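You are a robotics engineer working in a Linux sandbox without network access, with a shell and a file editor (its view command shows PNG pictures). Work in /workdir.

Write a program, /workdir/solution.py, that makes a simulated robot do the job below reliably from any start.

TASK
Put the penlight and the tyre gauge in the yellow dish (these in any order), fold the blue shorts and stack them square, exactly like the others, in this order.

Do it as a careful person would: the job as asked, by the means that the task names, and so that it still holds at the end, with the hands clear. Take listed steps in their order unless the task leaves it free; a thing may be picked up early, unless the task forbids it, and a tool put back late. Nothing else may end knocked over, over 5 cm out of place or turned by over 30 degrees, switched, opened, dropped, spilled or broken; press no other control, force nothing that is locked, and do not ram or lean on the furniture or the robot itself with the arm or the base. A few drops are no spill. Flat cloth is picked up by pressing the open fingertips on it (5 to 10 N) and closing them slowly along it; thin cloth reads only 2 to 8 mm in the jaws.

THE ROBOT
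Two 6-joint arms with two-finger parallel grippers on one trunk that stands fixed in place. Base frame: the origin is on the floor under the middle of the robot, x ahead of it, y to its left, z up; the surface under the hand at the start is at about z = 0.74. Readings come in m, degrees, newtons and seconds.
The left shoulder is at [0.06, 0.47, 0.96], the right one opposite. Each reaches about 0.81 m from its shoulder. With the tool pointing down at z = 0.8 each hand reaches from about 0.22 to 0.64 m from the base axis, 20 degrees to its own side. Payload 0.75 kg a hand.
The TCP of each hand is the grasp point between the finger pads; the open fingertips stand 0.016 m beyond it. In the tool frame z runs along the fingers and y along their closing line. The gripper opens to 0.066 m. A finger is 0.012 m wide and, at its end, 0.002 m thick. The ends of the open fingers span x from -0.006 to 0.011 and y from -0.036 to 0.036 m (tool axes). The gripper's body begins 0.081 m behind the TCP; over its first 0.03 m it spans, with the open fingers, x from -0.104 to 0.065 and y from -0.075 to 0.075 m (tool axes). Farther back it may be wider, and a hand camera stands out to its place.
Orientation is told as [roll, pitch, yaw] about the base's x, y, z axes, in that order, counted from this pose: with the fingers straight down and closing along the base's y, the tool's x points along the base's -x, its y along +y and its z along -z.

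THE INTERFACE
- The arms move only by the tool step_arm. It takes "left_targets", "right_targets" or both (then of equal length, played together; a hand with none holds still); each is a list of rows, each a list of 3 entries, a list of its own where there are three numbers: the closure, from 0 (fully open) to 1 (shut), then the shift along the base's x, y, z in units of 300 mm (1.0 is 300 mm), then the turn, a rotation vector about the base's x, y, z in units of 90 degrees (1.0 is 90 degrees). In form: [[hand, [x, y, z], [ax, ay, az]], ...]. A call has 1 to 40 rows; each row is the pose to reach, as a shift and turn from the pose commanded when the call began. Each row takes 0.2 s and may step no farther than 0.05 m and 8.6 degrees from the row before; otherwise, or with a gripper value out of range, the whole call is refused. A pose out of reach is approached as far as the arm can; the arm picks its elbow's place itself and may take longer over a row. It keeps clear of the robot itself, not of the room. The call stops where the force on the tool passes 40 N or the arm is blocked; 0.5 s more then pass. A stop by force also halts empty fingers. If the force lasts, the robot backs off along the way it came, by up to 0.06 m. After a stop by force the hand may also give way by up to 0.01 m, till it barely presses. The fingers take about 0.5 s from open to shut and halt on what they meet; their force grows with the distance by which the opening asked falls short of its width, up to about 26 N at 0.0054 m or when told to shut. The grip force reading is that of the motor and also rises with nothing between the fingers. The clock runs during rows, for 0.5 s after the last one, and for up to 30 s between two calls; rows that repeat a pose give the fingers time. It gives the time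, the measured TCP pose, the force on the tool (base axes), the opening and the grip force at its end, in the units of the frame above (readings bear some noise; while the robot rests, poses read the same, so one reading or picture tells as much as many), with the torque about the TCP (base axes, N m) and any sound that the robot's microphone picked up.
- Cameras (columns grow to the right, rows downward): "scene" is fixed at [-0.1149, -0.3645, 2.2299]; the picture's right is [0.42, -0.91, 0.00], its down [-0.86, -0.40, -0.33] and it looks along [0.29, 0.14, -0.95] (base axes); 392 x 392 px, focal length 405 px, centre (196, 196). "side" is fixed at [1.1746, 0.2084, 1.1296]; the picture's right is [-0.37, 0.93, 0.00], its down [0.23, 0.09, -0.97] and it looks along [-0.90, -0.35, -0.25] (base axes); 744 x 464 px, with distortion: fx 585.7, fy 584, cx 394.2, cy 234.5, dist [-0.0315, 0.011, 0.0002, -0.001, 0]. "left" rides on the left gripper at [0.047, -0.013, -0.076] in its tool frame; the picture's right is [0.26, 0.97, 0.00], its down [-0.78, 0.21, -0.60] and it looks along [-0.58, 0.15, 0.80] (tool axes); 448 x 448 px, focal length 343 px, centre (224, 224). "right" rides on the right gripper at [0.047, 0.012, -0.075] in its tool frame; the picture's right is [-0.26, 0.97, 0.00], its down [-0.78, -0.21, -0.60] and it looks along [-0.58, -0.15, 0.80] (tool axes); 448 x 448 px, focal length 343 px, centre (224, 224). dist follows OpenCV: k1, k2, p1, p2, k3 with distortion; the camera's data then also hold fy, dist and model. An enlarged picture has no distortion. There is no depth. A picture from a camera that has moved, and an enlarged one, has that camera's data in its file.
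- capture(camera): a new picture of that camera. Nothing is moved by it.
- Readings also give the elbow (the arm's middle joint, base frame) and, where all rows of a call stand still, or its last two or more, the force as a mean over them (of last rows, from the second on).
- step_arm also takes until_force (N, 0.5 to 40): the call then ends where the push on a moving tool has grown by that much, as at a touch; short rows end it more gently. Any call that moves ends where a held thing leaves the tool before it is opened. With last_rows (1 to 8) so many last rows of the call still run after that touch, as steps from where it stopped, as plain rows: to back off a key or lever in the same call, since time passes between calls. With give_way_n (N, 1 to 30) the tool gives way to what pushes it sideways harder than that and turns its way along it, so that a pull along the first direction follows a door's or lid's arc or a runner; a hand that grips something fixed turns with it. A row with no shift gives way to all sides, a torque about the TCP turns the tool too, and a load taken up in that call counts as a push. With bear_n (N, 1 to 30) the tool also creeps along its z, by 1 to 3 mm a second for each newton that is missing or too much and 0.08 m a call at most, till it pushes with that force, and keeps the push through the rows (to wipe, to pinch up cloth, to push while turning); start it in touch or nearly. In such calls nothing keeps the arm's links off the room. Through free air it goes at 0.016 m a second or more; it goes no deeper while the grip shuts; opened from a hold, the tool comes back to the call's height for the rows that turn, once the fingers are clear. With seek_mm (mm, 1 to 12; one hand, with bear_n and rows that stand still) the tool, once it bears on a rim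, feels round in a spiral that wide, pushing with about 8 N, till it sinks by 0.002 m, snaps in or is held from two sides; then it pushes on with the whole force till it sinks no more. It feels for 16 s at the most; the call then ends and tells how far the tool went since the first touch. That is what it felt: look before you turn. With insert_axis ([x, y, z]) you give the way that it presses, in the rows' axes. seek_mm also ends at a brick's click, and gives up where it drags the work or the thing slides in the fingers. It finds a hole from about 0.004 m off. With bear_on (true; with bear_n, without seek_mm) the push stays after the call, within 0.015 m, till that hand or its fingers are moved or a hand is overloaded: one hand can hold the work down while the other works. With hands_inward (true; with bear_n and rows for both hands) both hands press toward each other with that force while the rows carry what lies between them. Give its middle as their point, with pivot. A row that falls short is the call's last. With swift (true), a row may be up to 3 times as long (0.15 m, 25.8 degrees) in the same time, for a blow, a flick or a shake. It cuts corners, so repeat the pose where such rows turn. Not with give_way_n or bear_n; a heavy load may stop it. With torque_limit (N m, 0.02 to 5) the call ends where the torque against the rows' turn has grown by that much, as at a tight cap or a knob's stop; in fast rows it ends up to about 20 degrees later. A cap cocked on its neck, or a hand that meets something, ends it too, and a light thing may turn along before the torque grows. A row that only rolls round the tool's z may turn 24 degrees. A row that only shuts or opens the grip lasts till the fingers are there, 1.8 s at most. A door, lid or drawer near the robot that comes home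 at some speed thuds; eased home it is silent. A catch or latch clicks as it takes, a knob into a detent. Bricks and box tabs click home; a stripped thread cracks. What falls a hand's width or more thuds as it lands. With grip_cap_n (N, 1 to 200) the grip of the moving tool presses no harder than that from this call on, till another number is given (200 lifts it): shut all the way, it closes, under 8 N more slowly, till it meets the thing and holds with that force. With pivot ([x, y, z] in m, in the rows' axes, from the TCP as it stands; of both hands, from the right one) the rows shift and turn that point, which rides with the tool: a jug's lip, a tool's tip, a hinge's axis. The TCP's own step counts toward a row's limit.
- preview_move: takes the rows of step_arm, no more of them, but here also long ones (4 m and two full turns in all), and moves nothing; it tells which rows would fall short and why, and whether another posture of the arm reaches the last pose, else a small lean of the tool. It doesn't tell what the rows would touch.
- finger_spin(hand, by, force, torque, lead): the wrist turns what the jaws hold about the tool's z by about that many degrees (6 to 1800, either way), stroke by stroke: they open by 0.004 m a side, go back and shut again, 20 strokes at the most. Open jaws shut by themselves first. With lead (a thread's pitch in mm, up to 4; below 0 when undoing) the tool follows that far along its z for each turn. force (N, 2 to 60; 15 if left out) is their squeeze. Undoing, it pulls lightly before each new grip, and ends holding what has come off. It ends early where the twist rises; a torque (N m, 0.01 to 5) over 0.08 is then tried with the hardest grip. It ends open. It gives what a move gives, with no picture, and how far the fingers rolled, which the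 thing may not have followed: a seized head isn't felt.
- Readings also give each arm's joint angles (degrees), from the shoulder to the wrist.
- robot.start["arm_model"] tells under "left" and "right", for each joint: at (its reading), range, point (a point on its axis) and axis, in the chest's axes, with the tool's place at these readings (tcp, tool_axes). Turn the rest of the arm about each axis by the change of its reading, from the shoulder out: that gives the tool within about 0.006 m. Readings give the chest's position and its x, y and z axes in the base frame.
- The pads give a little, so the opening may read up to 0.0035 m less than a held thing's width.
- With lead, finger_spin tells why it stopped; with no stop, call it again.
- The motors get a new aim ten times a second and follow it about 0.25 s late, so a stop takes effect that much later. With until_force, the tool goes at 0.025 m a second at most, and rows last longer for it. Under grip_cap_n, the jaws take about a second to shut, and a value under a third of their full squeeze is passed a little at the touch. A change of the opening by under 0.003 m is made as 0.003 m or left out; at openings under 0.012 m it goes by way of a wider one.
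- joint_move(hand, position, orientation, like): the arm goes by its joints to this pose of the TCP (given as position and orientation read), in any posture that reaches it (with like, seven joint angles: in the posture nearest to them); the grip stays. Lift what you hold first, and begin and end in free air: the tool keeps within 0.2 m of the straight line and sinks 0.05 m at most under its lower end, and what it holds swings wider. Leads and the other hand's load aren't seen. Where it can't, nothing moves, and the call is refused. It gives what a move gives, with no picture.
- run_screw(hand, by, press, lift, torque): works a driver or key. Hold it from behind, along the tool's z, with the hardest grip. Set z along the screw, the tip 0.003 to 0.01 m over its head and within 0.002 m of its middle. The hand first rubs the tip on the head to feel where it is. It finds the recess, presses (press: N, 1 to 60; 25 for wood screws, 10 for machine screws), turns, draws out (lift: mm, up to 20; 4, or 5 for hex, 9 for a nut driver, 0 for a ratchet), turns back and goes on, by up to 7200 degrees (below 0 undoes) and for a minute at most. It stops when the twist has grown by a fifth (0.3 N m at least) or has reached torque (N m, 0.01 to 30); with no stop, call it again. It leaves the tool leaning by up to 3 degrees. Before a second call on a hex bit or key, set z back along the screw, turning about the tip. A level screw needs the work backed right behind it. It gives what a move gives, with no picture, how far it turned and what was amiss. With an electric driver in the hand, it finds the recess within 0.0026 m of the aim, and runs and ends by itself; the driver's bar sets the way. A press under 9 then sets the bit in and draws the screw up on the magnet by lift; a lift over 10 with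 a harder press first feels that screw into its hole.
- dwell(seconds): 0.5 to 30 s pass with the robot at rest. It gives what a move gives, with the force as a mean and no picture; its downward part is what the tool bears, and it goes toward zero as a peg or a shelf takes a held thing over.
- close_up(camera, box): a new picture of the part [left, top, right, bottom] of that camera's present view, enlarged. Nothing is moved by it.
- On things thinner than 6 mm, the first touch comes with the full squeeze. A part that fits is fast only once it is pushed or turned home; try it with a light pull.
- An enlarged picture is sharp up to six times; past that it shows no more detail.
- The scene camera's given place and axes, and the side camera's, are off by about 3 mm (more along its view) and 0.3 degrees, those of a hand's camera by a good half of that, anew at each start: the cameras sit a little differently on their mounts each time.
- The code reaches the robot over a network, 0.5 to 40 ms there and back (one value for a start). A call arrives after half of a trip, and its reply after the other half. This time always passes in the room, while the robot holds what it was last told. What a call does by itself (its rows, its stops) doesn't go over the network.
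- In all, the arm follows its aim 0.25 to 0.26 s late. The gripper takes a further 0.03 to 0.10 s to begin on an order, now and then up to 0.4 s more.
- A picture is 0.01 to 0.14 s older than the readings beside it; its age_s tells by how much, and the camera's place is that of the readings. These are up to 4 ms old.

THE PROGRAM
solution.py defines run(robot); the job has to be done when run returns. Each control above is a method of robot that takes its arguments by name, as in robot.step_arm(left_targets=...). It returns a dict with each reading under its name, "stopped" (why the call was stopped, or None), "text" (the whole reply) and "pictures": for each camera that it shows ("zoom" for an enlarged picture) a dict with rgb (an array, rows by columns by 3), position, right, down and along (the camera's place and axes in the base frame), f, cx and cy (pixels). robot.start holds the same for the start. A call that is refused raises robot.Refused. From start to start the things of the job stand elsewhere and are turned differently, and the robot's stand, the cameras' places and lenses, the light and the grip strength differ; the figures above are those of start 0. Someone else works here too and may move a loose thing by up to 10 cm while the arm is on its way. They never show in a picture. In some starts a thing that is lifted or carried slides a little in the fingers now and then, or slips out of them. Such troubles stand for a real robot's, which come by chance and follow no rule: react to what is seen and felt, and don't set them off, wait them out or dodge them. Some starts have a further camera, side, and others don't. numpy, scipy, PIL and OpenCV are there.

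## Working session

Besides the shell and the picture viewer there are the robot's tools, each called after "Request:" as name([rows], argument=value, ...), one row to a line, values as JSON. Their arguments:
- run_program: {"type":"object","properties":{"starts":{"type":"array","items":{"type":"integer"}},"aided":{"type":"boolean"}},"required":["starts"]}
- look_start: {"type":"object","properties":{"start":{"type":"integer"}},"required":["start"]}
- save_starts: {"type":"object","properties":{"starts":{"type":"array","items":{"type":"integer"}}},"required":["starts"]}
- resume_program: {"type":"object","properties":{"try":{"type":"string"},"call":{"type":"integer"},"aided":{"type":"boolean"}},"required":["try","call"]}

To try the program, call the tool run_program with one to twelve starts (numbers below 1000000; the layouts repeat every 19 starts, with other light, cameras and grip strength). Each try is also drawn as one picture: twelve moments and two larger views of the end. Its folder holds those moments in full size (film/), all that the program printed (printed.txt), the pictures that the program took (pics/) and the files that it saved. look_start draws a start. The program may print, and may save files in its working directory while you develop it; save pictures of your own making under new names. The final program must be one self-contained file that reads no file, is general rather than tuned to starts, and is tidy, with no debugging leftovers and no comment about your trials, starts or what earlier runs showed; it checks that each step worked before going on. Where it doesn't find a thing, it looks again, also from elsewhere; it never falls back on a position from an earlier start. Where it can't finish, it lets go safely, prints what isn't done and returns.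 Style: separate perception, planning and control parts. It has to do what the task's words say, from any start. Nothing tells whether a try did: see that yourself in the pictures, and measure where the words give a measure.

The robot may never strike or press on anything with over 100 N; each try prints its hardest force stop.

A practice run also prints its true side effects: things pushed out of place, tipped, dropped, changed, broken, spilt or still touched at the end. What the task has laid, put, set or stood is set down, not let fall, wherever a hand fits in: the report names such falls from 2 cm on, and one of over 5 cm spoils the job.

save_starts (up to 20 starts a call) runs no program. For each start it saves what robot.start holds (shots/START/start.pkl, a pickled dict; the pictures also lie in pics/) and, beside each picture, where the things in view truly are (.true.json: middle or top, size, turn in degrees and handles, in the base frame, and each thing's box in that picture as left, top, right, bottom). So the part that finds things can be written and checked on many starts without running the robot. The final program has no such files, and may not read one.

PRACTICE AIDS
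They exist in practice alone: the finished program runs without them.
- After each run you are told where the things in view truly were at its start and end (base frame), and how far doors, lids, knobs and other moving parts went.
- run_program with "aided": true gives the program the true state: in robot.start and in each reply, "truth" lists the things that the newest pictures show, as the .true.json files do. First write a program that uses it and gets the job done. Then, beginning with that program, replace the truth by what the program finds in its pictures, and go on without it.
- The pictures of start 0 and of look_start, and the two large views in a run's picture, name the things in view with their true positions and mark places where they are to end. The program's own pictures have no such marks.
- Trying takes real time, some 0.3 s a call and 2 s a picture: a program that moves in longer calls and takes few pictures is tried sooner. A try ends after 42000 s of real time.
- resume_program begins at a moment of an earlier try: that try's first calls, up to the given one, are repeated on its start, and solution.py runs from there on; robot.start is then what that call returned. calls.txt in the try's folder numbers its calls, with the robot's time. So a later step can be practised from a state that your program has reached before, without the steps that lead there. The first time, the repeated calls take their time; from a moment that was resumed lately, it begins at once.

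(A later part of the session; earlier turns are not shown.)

Request:
run_program(starts=[171,173,175,176,178,179,181,183,184,186,188,189], aided=true)

```text
start 171: the program ran to its end; ended at 709 s after 445 calls; force stops 1, the hardest at 47 N; side effects: work shorts pile was pushed out of place; work shorts is still touched; picture: runs/034_start171/film.png
truly, at the start (base frame, m): penlight middle [0.282, 0.1, 0.751], turned -90.0 degrees; yellow dish inside top [0.32, -0.67, 0.744], turned -90.0 degrees; tyre gauge middle [0.343, 0.278, 0.749], turned -22.0 degrees; blue shorts middle [0.521, 0.103, 0.777], its own corners (two of the hem, then the upper outer ends) [[0.509, 0.058, 0.745], [0.639, 0.064, 0.745], [0.64, 0.168, 0.75], [0.493, 0.197, 0.746]], the middle of its top edge [0.597, 0.122, 0.745], 18% lying open; grey laundry tray middle [0.542, 0.109, 0.762], turned -1.0 degrees
truly, at the end (base frame, m): penlight middle [0.303, -0.685, 0.755], turned -89.0 degrees; yellow dish inside top [0.32, -0.67, 0.744], turned -90.0 degrees; tyre gauge middle [0.338, -0.678, 0.753], turned -88.0 degrees; blue shorts middle [0.36, 0.198, 0.753], its own corners (two of the hem, then the upper outer ends) [[0.416, 0.061, 0.741], [0.43, 0.082, 0.77], [0.491, 0.157, 0.741], [0.489, 0.127, 0.762]], the middle of its top edge [0.473, 0.28, 0.801], 27% lying open; folded blue shorts middle [0.423, -0.142, 0.748], turned -77.0 degrees; folded blue shorts middle [0.432, -0.148, 0.764], turned -74.0 degrees; grey laundry tray middle [0.638, 0.314, 0.762], turned 0.0 degrees
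ERR KeyError('dev cap')

start 173: the program ran to its end; ended at 763 s after 519 calls; force stops 3, the hardest at 52 N; side effects: work shorts is still touched; picture: runs/034_start173/film.png
truly, at the start (base frame, m): penlight middle [0.461, 0.478, 0.751], turned 80.0 degrees; yellow dish inside top [0.42, -0.37, 0.744], turned -90.0 degrees; tyre gauge middle [0.399, 0.481, 0.749], turned -108.0 degrees; blue shorts middle [0.644, 0.415, 0.777], its own corners (two of the hem, then the upper outer ends) [[0.632, 0.37, 0.745], [0.762, 0.375, 0.745], [0.764, 0.48, 0.75], [0.617, 0.51, 0.746]], the middle of its top edge [0.72, 0.434, 0.745], 18% lying open; yellow dish middle [0.42, -0.37, 0.752], turned -90.0 degrees; folded blue shorts middle [0.68, -0.392, 0.764], turned -88.0 degrees; grey laundry tray middle [0.665, 0.421, 0.762], turned -2.0 degrees; folded blue shorts middle [0.673, -0.394, 0.748], turned -91.0 degrees
truly, at the end (base frame, m): penlight middle [0.4, -0.353, 0.755], turned 80.0 degrees; yellow dish inside top [0.42, -0.37, 0.744], turned -90.0 degrees; tyre gauge middle [0.432, -0.363, 0.753], turned -95.0 degrees; blue shorts middle [0.691, 0.032, 0.754], its own corners (two of the hem, then the upper outer ends) [[0.737, 0.265, 0.813], [0.735, -0.232, 0.781], [0.5, -0.117, 0.745], [0.576, 0.238, 0.741]], the middle of its top edge [0.522, 0.07, 0.742], 51% lying open; folded blue shorts middle [0.662, -0.434, 0.748], turned -94.0 degrees; folded blue shorts middle [0.67, -0.435, 0.764], turned -91.0 degrees; grey laundry tray middle [0.674, 0.557, 0.762], turned 3.0 degrees; yellow dish middle [0.42, -0.37, 0.752], turned -90.0 degrees
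ERR KeyError('dev cap')

start 175: the program ran to its end; ended at 763 s after 466 calls; force stops 0; side effects: work shorts is still touched; picture: runs/034_start175/film.png
truly, at the start (base frame, m): penlight middle [0.353, 0.516, 0.751], turned 118.0 degrees; yellow dish inside top [0.37, -0.42, 0.744], turned -90.0 degrees; tyre gauge middle [0.527, 0.224, 0.749], turned -26.0 degrees; blue shorts middle [0.59, 0.456, 0.777], its own corners (two of the hem, then the upper outer ends) [[0.587, 0.41, 0.745], [0.714, 0.441, 0.745], [0.694, 0.544, 0.75], [0.544, 0.543, 0.746]], the middle of its top edge [0.661, 0.489, 0.745], 18% lying open
truly, at the end (base frame, m): penlight middle [0.341, -0.412, 0.755], turned 94.0 degrees; yellow dish inside top [0.366, -0.42, 0.744], turned -89.0 degrees; tyre gauge middle [0.376, -0.425, 0.753], turned -86.0 degrees; blue shorts middle [0.387, 0.025, 1.089], its own corners (two of the hem, then the upper outer ends) [[0.373, -0.039, 0.812], [0.389, 0.036, 1.494], [0.471, -0.051, 1.045], [0.293, 0.04, 0.852]], the middle of its top edge [0.346, -0.042, 0.957], 10% lying open
ERR KeyError('dev cap')

start 176: the program ran to its end; ended at 794 s after 500 calls; force stops 1, the hardest at 43 N; side effects: work shorts pile was pushed out of place; work shorts is still touched; picture: runs/034_start176/film.png
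truly, at the start (base frame, m): penlight middle [0.288, 0.385, 0.751], turned 64.0 degrees; yellow dish inside top [0.27, -0.42, 0.744], turned -90.0 degrees; tyre gauge middle [0.374, 0.292, 0.749], turned 168.0 degrees; blue shorts middle [0.468, 0.465, 0.777], its own corners (two of the hem, then the upper outer ends) [[0.458, 0.42, 0.745], [0.588, 0.431, 0.745], [0.585, 0.536, 0.75], [0.436, 0.558, 0.746]], the middle of its top edge [0.543, 0.487, 0.745], 18% lying open; grey laundry tray middle [0.489, 0.472, 0.762], turned 1.0 degrees
truly, at the end (base frame, m): penlight middle [0.248, -0.41, 0.755], turned 77.0 degrees; yellow dish inside top [0.269, -0.42, 0.744], turned -90.0 degrees; tyre gauge middle [0.281, -0.42, 0.753], turned 86.0 degrees; blue shorts middle [0.508, 0.066, 0.747], its own corners (two of the hem, then the upper outer ends) [[0.318, -0.134, 0.741], [0.297, 0.312, 0.742], [0.703, 0.194, 0.775], [0.728, -0.092, 0.756]], the middle of its top edge [0.713, 0.055, 0.765], 84% lying open
ERR KeyError('dev cap')

start 178: the program ran to its end; ended at 712 s after 441 calls; force stops 0; side effects: work shorts is still touched; picture: runs/034_start178/film.png
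truly, at the start (base frame, m): penlight middle [0.384, 0.471, 0.751], turned -126.0 degrees; yellow dish inside top [0.37, -0.52, 0.744], turned -90.0 degrees; tyre gauge middle [0.381, 0.287, 0.749], turned 149.0 degrees; blue shorts middle [0.6, 0.297, 0.777], its own corners (two of the hem, then the upper outer ends) [[0.58, 0.255, 0.745], [0.709, 0.236, 0.745], [0.729, 0.338, 0.75], [0.59, 0.394, 0.746]], the middle of its top edge [0.678, 0.301, 0.745], 18% lying open; grey laundry tray middle [0.621, 0.299, 0.762], turned -12.0 degrees
truly, at the end (base frame, m): penlight middle [0.343, -0.527, 0.755], turned -88.0 degrees; yellow dish inside top [0.367, -0.52, 0.744], turned -90.0 degrees; tyre gauge middle [0.377, -0.514, 0.753], turned 89.0 degrees; blue shorts middle [0.54, 0.074, 0.749], its own corners (two of the hem, then the upper outer ends) [[0.371, -0.12, 0.741], [0.339, 0.323, 0.753], [0.687, 0.215, 0.746], [0.701, -0.072, 0.764]], the middle of its top edge [0.668, 0.057, 0.781], 63% lying open; grey laundry tray middle [0.776, 0.398, 0.762], turned -18.0 degrees; yellow dish middle [0.367, -0.52, 0.752], turned -90.0 degrees
ERR KeyError('dev cap')

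start 179: the program ran to its end; ended at 754 s after 486 calls; force stops 0; side effects: work shorts is still touched; picture: runs/034_start179/film.png
truly, at the start (base frame, m): penlight middle [0.439, 0.425, 0.751], turned 111.0 degrees; yellow dish inside top [0.42, -0.37, 0.744], turned -90.0 degrees; tyre gauge middle [0.399, 0.305, 0.749], turned 105.0 degrees; blue shorts middle [0.621, 0.473, 0.777], its own corners (two of the hem, then the upper outer ends) [[0.609, 0.428, 0.745], [0.74, 0.432, 0.745], [0.742, 0.537, 0.75], [0.594, 0.567, 0.746]], the middle of its top edge [0.697, 0.49, 0.745], 18% lying open
truly, at the end (base frame, m): penlight middle [0.395, -0.344, 0.755], turned 87.0 degrees; yellow dish inside top [0.419, -0.37, 0.744], turned -90.0 degrees; tyre gauge middle [0.429, -0.347, 0.753], turned 88.0 degrees; blue shorts middle [0.457, 0.062, 1.193], its own corners (two of the hem, then the upper outer ends) [[0.475, 0.01, 1.331], [0.427, 0.084, 0.833], [0.52, 0.068, 1.061], [0.484, -0.003, 1.344]], the middle of its top edge [0.546, 0.084, 1.23], 8% lying open
ERR KeyError('dev cap')

start 181: the program ran to its end; ended at 710 s after 449 calls; force stops 0; side effects: work shorts is still touched; picture: runs/034_start181/film.png
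truly, at the start (base frame, m): penlight middle [0.364, 0.427, 0.751], turned 51.0 degrees; yellow dish inside top [0.37, -0.52, 0.744], turned -90.0 degrees; tyre gauge middle [0.414, 0.131, 0.749], turned 51.0 degrees; blue shorts middle [0.558, 0.367, 0.777], its own corners (two of the hem, then the upper outer ends) [[0.541, 0.324, 0.745], [0.672, 0.316, 0.745], [0.684, 0.42, 0.75], [0.54, 0.464, 0.746]], the middle of its top edge [0.635, 0.378, 0.745], 18% lying open; grey laundry tray middle [0.579, 0.371, 0.762], turned -7.0 degrees
truly, at the end (base frame, m): penlight middle [0.348, -0.506, 0.755], turned 93.0 degrees; yellow dish inside top [0.37, -0.52, 0.744], turned -90.0 degrees; tyre gauge middle [0.383, -0.51, 0.753], turned 92.0 degrees; blue shorts middle [0.541, 0.076, 0.765], its own corners (two of the hem, then the upper outer ends) [[0.36, -0.128, 0.742], [0.337, 0.304, 0.752], [0.713, 0.174, 0.748], [0.695, 0.004, 0.769]], the middle of its top edge [0.673, 0.084, 0.859], 62% lying open; grey laundry tray middle [0.78, 0.424, 0.762], turned -8.0 degrees
ERR KeyError('dev cap')

start 183: the program ran to its end; ended at 755 s after 470 calls; force stops 1, the hardest at 48 N; side effects: work shorts is still touched; picture: runs/034_start183/film.png
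truly, at the start (base frame, m): penlight middle [0.297, 0.483, 0.751], turned 156.0 degrees; yellow dish inside top [0.32, -0.47, 0.744], turned -90.0 degrees; tyre gauge middle [0.33, 0.408, 0.749], turned -32.0 degrees; blue shorts middle [0.556, 0.4, 0.777], its own corners (two of the hem, then the upper outer ends) [[0.535, 0.359, 0.745], [0.663, 0.337, 0.745], [0.687, 0.438, 0.75], [0.549, 0.498, 0.746]], the middle of its top edge [0.634, 0.402, 0.745], 18% lying open; yellow dish middle [0.32, -0.47, 0.752], turned -90.0 degrees; folded blue shorts middle [0.596, -0.401, 0.764], turned -84.0 degrees; grey laundry tray middle [0.577, 0.402, 0.762], turned -14.0 degrees; folded blue shorts middle [0.59, -0.399, 0.748], turned -86.0 degrees
truly, at the end (base frame, m): penlight middle [0.299, -0.454, 0.755], turned 81.0 degrees; yellow dish inside top [0.32, -0.47, 0.744], turned -90.0 degrees; tyre gauge middle [0.333, -0.467, 0.753], turned -94.0 degrees; blue shorts middle [0.502, 0.081, 0.748], its own corners (two of the hem, then the upper outer ends) [[0.305, -0.186, 0.755], [0.29, 0.321, 0.745], [0.693, 0.236, 0.776], [0.642, -0.073, 0.776]], the middle of its top edge [0.654, 0.079, 0.745], 75% lying open; grey laundry tray middle [0.756, 0.44, 0.762], turned -14.0 degrees; yellow dish middle [0.32, -0.47, 0.752], turned -90.0 degrees
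ERR KeyError('dev cap')

start 184: the program ran to its end; ended at 762 s after 464 calls; force stops 1, the hardest at 42 N; side effects: work shorts pile was pushed out of place; work shorts is still touched; picture: runs/034_start184/film.png
truly, at the start (base frame, m): penlight middle [0.425, 0.517, 0.751], turned -106.0 degrees; yellow dish inside top [0.42, -0.37, 0.744], turned -90.0 degrees; tyre gauge middle [0.37, 0.393, 0.749], turned 66.0 degrees; blue shorts middle [0.624, 0.47, 0.777], its own corners (two of the hem, then the upper outer ends) [[0.609, 0.426, 0.745], [0.74, 0.422, 0.745], [0.748, 0.526, 0.75], [0.603, 0.566, 0.746]], the middle of its top edge [0.701, 0.483, 0.745], 18% lying open; grey laundry tray middle [0.645, 0.475, 0.762], turned -6.0 degrees
truly, at the end (base frame, m): penlight middle [0.402, -0.395, 0.755], turned -84.0 degrees; yellow dish inside top [0.42, -0.37, 0.744], turned -90.0 degrees; tyre gauge middle [0.435, -0.377, 0.753], turned 91.0 degrees; blue shorts middle [0.632, 0.019, 0.749], its own corners (two of the hem, then the upper outer ends) [[0.656, 0.231, 0.751], [0.731, -0.167, 0.764], [0.454, -0.166, 0.741], [0.463, 0.194, 0.762]], the middle of its top edge [0.429, 0.021, 0.743], 63% lying open; grey laundry tray middle [0.654, 0.548, 0.762], turned -9.0 degrees
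ERR KeyError('dev cap')

start 186: the program ran to its end; ended at 785 s after 500 calls; force stops 0; side effects: work shorts is still touched; picture: runs/034_start186/film.png
truly, at the start (base frame, m): penlight middle [0.378, 0.395, 0.751], turned -77.0 degrees; yellow dish inside top [0.37, -0.42, 0.744], turned -90.0 degrees; tyre gauge middle [0.548, 0.2, 0.749], turned -18.0 degrees; blue shorts middle [0.593, 0.46, 0.777], its own corners (two of the hem, then the upper outer ends) [[0.583, 0.414, 0.745], [0.713, 0.424, 0.745], [0.711, 0.529, 0.75], [0.563, 0.553, 0.746]], the middle of its top edge [0.669, 0.481, 0.745], 18% lying open; grey laundry tray middle [0.614, 0.466, 0.762], turned 1.0 degrees
truly, at the end (base frame, m): penlight middle [0.358, -0.394, 0.755], turned 74.0 degrees; yellow dish inside top [0.374, -0.42, 0.744], turned -90.0 degrees; tyre gauge middle [0.388, -0.405, 0.753], turned -101.0 degrees; blue shorts middle [0.424, -0.22, 0.897], its own corners (two of the hem, then the upper outer ends) [[0.449, -0.053, 0.744], [0.397, -0.296, 1.29], [0.374, -0.344, 0.824], [0.48, -0.052, 0.751]], the middle of its top edge [0.474, -0.217, 0.746], 17% lying open; yellow dish middle [0.374, -0.42, 0.752], turned -90.0 degrees; folded blue shorts middle [0.617, -0.433, 0.748], turned -78.0 degrees; folded blue shorts middle [0.624, -0.44, 0.764], turned -75.0 degrees
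ERR KeyError('dev cap')

start 188: the program ran to its end; ended at 738 s after 450 calls; force stops 0; side effects: work shorts is still touched; picture: runs/034_start188/film.png
truly, at the start (base frame, m): penlight middle [0.333, 0.387, 0.751], turned -26.0 degrees; yellow dish inside top [0.32, -0.57, 0.744], turned -90.0 degrees; tyre gauge middle [0.339, 0.176, 0.749], turned -144.0 degrees; blue shorts middle [0.539, 0.219, 0.777], its own corners (two of the hem, then the upper outer ends) [[0.53, 0.173, 0.745], [0.66, 0.187, 0.745], [0.655, 0.291, 0.75], [0.506, 0.311, 0.746]], the middle of its top edge [0.614, 0.242, 0.745], 18% lying open; grey laundry tray middle [0.56, 0.226, 0.762], turned 2.0 degrees
truly, at the end (base frame, m): penlight middle [0.3, -0.575, 0.755], turned -87.0 degrees; yellow dish inside top [0.32, -0.57, 0.744], turned -90.0 degrees; tyre gauge middle [0.339, -0.561, 0.753], turned 93.0 degrees; blue shorts middle [0.515, 0.075, 0.747], its own corners (two of the hem, then the upper outer ends) [[0.29, -0.16, 0.741], [0.302, 0.347, 0.756], [0.712, 0.238, 0.77], [0.711, -0.076, 0.768]], the middle of its top edge [0.696, 0.09, 0.772], 80% lying open; grey laundry tray middle [0.73, 0.424, 0.762], turned 1.0 degrees; yellow dish middle [0.32, -0.57, 0.752], turned -90.0 degrees
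ERR KeyError('dev cap')

start 189: the program ran to its end; ended at 761 s after 472 calls; force stops 2, the hardest at 48 N; side effects: work shorts is still touched; picture: runs/034_start189/film.png
truly, at the start (base frame, m): penlight middle [0.245, 0.14, 0.751], turned 156.0 degrees; yellow dish inside top [0.27, -0.62, 0.744], turned -90.0 degrees; tyre gauge middle [0.244, 0.372, 0.749], turned 61.0 degrees; blue shorts middle [0.448, 0.265, 0.777], its own corners (two of the hem, then the upper outer ends) [[0.432, 0.221, 0.745], [0.563, 0.217, 0.745], [0.572, 0.321, 0.75], [0.427, 0.361, 0.746]], the middle of its top edge [0.525, 0.278, 0.745], 18% lying open; grey laundry tray middle [0.469, 0.269, 0.762], turned -6.0 degrees
truly, at the end (base frame, m): penlight middle [0.25, -0.616, 0.755], turned 108.0 degrees; yellow dish inside top [0.271, -0.62, 0.744], turned -90.0 degrees; tyre gauge middle [0.287, -0.612, 0.753], turned 95.0 degrees; blue shorts middle [0.574, 0.031, 0.752], its own corners (two of the hem, then the upper outer ends) [[0.783, -0.252, 0.755], [0.767, 0.287, 0.747], [0.396, 0.23, 0.767], [0.378, -0.131, 0.766]], the middle of its top edge [0.365, 0.038, 0.752], 69% lying open; grey laundry tray middle [0.701, 0.33, 0.762], turned -12.0 degrees
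ERR KeyError('dev cap')
```

```bash
cd /workdir; for d in runs/034_start*; do echo "== $d"; grep -E "^(STAGE|SETBACK)|^#" $d/log.txt | awk '/^#/{if(match($0,/\[[0-9.]+ rt[0-9]+\]/)) t=substr($0,RSTART+1,RLENGTH-2); next} {printf "%s(%s) ", ($1=="SETBACK"? "!!":$2), t}'; echo; done
```

```text
== runs/034_start171
room(122.3 rt118) corner(140.7 rt288) hung(184.1 rt1132) lay(184.1 rt1132) flat(196.1 rt1338) line(246.7 rt2101) halved(263.4 rt2426) packed(307.4 rt3186) !!(313.6 rt3324) corner(313.6 rt3324) retake(313.6 rt3324) retaken(377.4 rt3861) chain(377.4 rt3861) legs(456.8 rt4795) trail(456.8 rt4795) hung(498.0 rt5273) lay(498.0 rt5273) flat(509.8 rt5445) line(595.1 rt6550) halved(612.0 rt6730) packed(658.4 rt7261) fetched(699.2 rt8003) 
== runs/034_start173
room(157.8 rt145) corner(188.8 rt266) hung(233.3 rt990) lay(233.3 rt990) flat(258.7 rt1407) !!(430.3 rt4452) corner(430.3 rt4452) retake(430.3 rt4452) retaken(450.6 rt4618) chain(496.9 rt5238) legs(562.6 rt6024) trail(562.6 rt6024) !!(605.0 rt6482) corner(605.0 rt6482) chain(613.1 rt6561) legs(747.9 rt8025) trail(747.9 rt8025) 
== runs/034_start175
room(110.9 rt108) corner(129.3 rt329) hung(166.1 rt950) lay(166.1 rt950) flat(177.8 rt1145) !!(228.9 rt1890) corner(228.9 rt1890) retake(228.9 rt1890) retaken(243.7 rt1978) hung(270.6 rt2470) lay(270.6 rt2470) flat(282.1 rt2647) !!(333.8 rt3293) corner(333.8 rt3293) retake(333.8 rt3293) retaken(348.9 rt3366) hung(376.4 rt3771) lay(376.4 rt3771) flat(387.7 rt3952) !!(439.6 rt4557) corner(439.6 rt4557) retake(439.6 rt4557) retaken(455.1 rt4672) hung(491.2 rt5195) lay(491.2 rt5195) !!(526.9 rt5743) corner(526.9 rt5743) chain(536.6 rt5871) legs(680.4 rt7402) trail(680.4 rt7402) !!(695.5 rt7546) corner(695.5 rt7546) chain(695.5 rt7546) 
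== runs/034_start176
room(111.3 rt109) corner(153.2 rt243) hung(189.6 rt929) lay(189.6 rt929) flat(199.4 rt1095) line(253.2 rt1884) !!(253.2 rt1884) corner(253.2 rt1884) retake(253.2 rt1884) retaken(271.5 rt2011) hung(299.6 rt2510) lay(299.6 rt2510) flat(309.8 rt2655) line(377.3 rt3514) halved(393.1 rt3796) !!(393.1 rt3796) corner(393.1 rt3796) retake(393.1 rt3796) retaken(409.8 rt3873) hung(449.5 rt4471) lay(449.5 rt4471) !!(480.9 rt4974) corner(480.9 rt4974) chain(490.4 rt5105) legs(525.9 rt5511) trail(525.9 rt5511) !!(541.3 rt5665) corner(541.3 rt5665) chain(541.3 rt5665) legs(620.9 rt6533) trail(620.9 rt6533) !!(636.5 rt6662) corner(636.5 rt6662) chain(636.5 rt6662) legs(682.7 rt7052) trail(682.7 rt7052) hung(727.6 rt7459) lay(727.6 rt7459) flat(737.7 rt7590) 
== runs/034_start178
room(111.0 rt110) corner(128.1 rt287) hung(177.2 rt1236) lay(177.2 rt1236) flat(189.8 rt1452) line(237.1 rt2154) halved(254.1 rt2479) packed(298.8 rt3261) !!(304.9 rt3418) corner(304.9 rt3418) retake(304.9 rt3418) retaken(338.4 rt3704) chain(439.7 rt5100) legs(468.8 rt5447) trail(468.8 rt5447) !!(483.8 rt5611) corner(483.8 rt5611) chain(483.8 rt5611) legs(609.4 rt7099) trail(609.4 rt7099) hung(651.3 rt7491) lay(651.3 rt7491) flat(663.0 rt7658) 
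== runs/034_start179
room(142.6 rt277) corner(172.2 rt370) hung(242.3 rt1512) lay(242.3 rt1512) flat(254.6 rt1711) line(322.0 rt2617) halved(340.6 rt2929) packed(385.8 rt3673) !!(391.9 rt3797) corner(391.9 rt3797) retake(391.9 rt3797) retaken(408.9 rt3944) hung(535.7 rt5764) lay(535.7 rt5764) !!(571.2 rt6274) corner(571.2 rt6274) chain(580.9 rt6393) legs(615.9 rt6719) trail(615.9 rt6719) !!(636.1 rt6877) corner(636.1 rt6877) chain(636.1 rt6877) legs(714.9 rt7721) trail(714.9 rt7721) !!(730.6 rt7891) corner(730.6 rt7891) chain(730.6 rt7891) 
== runs/034_start181
room(105.2 rt100) corner(122.4 rt294) hung(166.0 rt1075) lay(166.0 rt1075) flat(177.6 rt1265) line(242.2 rt2213) halved(259.1 rt2498) !!(332.3 rt3995) corner(332.3 rt3995) retake(332.3 rt3995) retaken(352.1 rt4123) chain(440.0 rt5282) legs(621.5 rt7243) trail(621.5 rt7243) hung(662.1 rt7690) lay(662.1 rt7690) flat(673.5 rt7845) 
== runs/034_start183
room(127.9 rt122) corner(159.9 rt344) hung(196.7 rt1003) lay(196.7 rt1003) flat(208.0 rt1218) line(259.2 rt1921) halved(275.5 rt2261) packed(321.3 rt3095) !!(327.4 rt3219) corner(327.4 rt3219) retake(327.4 rt3219) retaken(344.2 rt3367) chain(418.5 rt4455) legs(633.9 rt7053) trail(633.9 rt7053) !!(649.7 rt7157) corner(649.7 rt7157) chain(649.7 rt7157) legs(689.1 rt7570) trail(689.1 rt7570) hung(731.0 rt8030) lay(731.0 rt8030) flat(742.4 rt8182) 
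== runs/034_start184
room(106.7 rt107) corner(135.9 rt209) hung(171.5 rt874) lay(171.5 rt874) !!(206.7 rt1590) corner(206.7 rt1590) chain(216.2 rt1750) legs(307.4 rt3035) trail(307.4 rt3035) !!(323.2 rt3214) corner(323.2 rt3214) chain(323.2 rt3214) legs(469.2 rt4935) trail(469.2 rt4935) hung(518.3 rt5538) lay(518.3 rt5538) flat(529.9 rt5713) !!(552.9 rt5911) corner(552.9 rt5911) retake(552.9 rt5911) retaken(588.1 rt6272) chain(671.3 rt7230) legs(737.0 rt7999) trail(737.0 rt7999) 
== runs/034_start186
room(133.1 rt124) corner(148.7 rt200) chain(230.3 rt1633) legs(266.3 rt2203) trail(266.3 rt2203) !!(281.6 rt2393) corner(281.6 rt2393) chain(281.6 rt2393) legs(332.9 rt3124) trail(332.9 rt3124) hung(376.6 rt3645) lay(376.6 rt3645) flat(388.7 rt3832) line(483.2 rt4995) halved(500.6 rt5261) packed(544.2 rt5984) !!(550.4 rt6087) corner(550.4 rt6087) retake(550.4 rt6087) retaken(612.4 rt6460) chain(612.4 rt6460) legs(699.0 rt7239) trail(699.0 rt7239) !!(715.1 rt7405) corner(715.1 rt7405) chain(715.1 rt7405) 
== runs/034_start188
room(111.7 rt119) corner(130.7 rt357) hung(171.5 rt1107) lay(171.5 rt1107) flat(182.9 rt1275) line(235.9 rt2063) halved(252.6 rt2413) !!(252.6 rt2413) corner(252.6 rt2413) retake(252.6 rt2413) retaken(268.2 rt2492) chain(317.8 rt3226) legs(352.9 rt3740) trail(352.9 rt3740) !!(367.9 rt3909) corner(367.9 rt3909) chain(367.9 rt3909) legs(516.4 rt5768) trail(516.4 rt5768) !!(531.9 rt5917) corner(531.9 rt5917) chain(531.9 rt5917) legs(659.9 rt7315) trail(659.9 rt7315) hung(707.3 rt7908) lay(707.3 rt7908) flat(718.3 rt8077) 
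== runs/034_start189
room(132.5 rt274) corner(151.8 rt513) chain(208.8 rt1469) legs(308.1 rt2861) trail(308.1 rt2861) hung(351.8 rt3389) lay(351.8 rt3389) flat(362.3 rt3548) line(443.2 rt4579) halved(458.1 rt4824) packed(504.4 rt5571) !!(510.6 rt5679) corner(510.6 rt5679) retake(510.6 rt5679) retaken(546.1 rt5958) chain(595.3 rt6544) legs(726.2 rt7868) trail(726.2 rt7868) 
```

```bash
cd /workdir; grep -H SETBACK runs/034_start*/log.txt | cut -c1-220; wc -l src/*.py; ls runs/034_start171 | head -30
```

```text
runs/034_start171/log.txt:SETBACK forced pack
runs/034_start173/log.txt:SETBACK the legs' ends are not caught
runs/034_start173/log.txt:SETBACK the waistband is not found
runs/034_start175/log.txt:SETBACK the waistband's middle is not caught
runs/034_start175/log.txt:SETBACK the waistband's middle is not caught
runs/034_start175/log.txt:SETBACK the waistband's middle is not caught
runs/034_start175/log.txt:SETBACK the shorts do not lie flat
runs/034_start175/log.txt:SETBACK the waistband is not found
runs/034_start176/log.txt:SETBACK forced flat
runs/034_start176/log.txt:SETBACK forced strip
runs/034_start176/log.txt:SETBACK the shorts do not lie flat
runs/034_start176/log.txt:SETBACK the waistband is not found
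runs/034_start176/log.txt:SETBACK the waistband is not found
runs/034_start178/log.txt:SETBACK forced pack
runs/034_start178/log.txt:SETBACK the waistband is not found
runs/034_start179/log.txt:SETBACK the shorts are not folded neatly
runs/034_start179/log.txt:SETBACK the shorts do not lie flat
runs/034_start179/log.txt:SETBACK the waistband is not found
runs/034_start179/log.txt:SETBACK the waistband is not found
runs/034_start181/log.txt:SETBACK the cross fold is not caught
runs/034_start183/log.txt:SETBACK forced pack
runs/034_start183/log.txt:SETBACK the waistband is not found
runs/034_start184/log.txt:SETBACK the shorts do not lie flat
runs/034_start184/log.txt:SETBACK the waistband is not found
runs/034_start184/log.txt:SETBACK the right hand does not reach [0.46 0.07 0.76]
runs/034_start186/log.txt:SETBACK the waistband is not found
runs/034_start186/log.txt:SETBACK forced pack
runs/034_start186/log.txt:SETBACK the waistband is not found
runs/034_start188/log.txt:SETBACK forced strip
runs/034_start188/log.txt:SETBACK the waistband is not found
runs/034_start188/log.txt:SETBACK the waistband is not found
runs/034_start189/log.txt:SETBACK the shorts are not folded neatly
   322 src/a_geometry.py
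   304 src/a_plans.py
   236 src/b_perception.py
   118 src/b_qcloth.py
   370 src/c_control.py
   256 src/d_things.py
   443 src/d_tshorts.py
   136 src/e_job.py
  2185 total
calls.txt
film
film.png
log.txt
pics
printed.txt
solution.py
```

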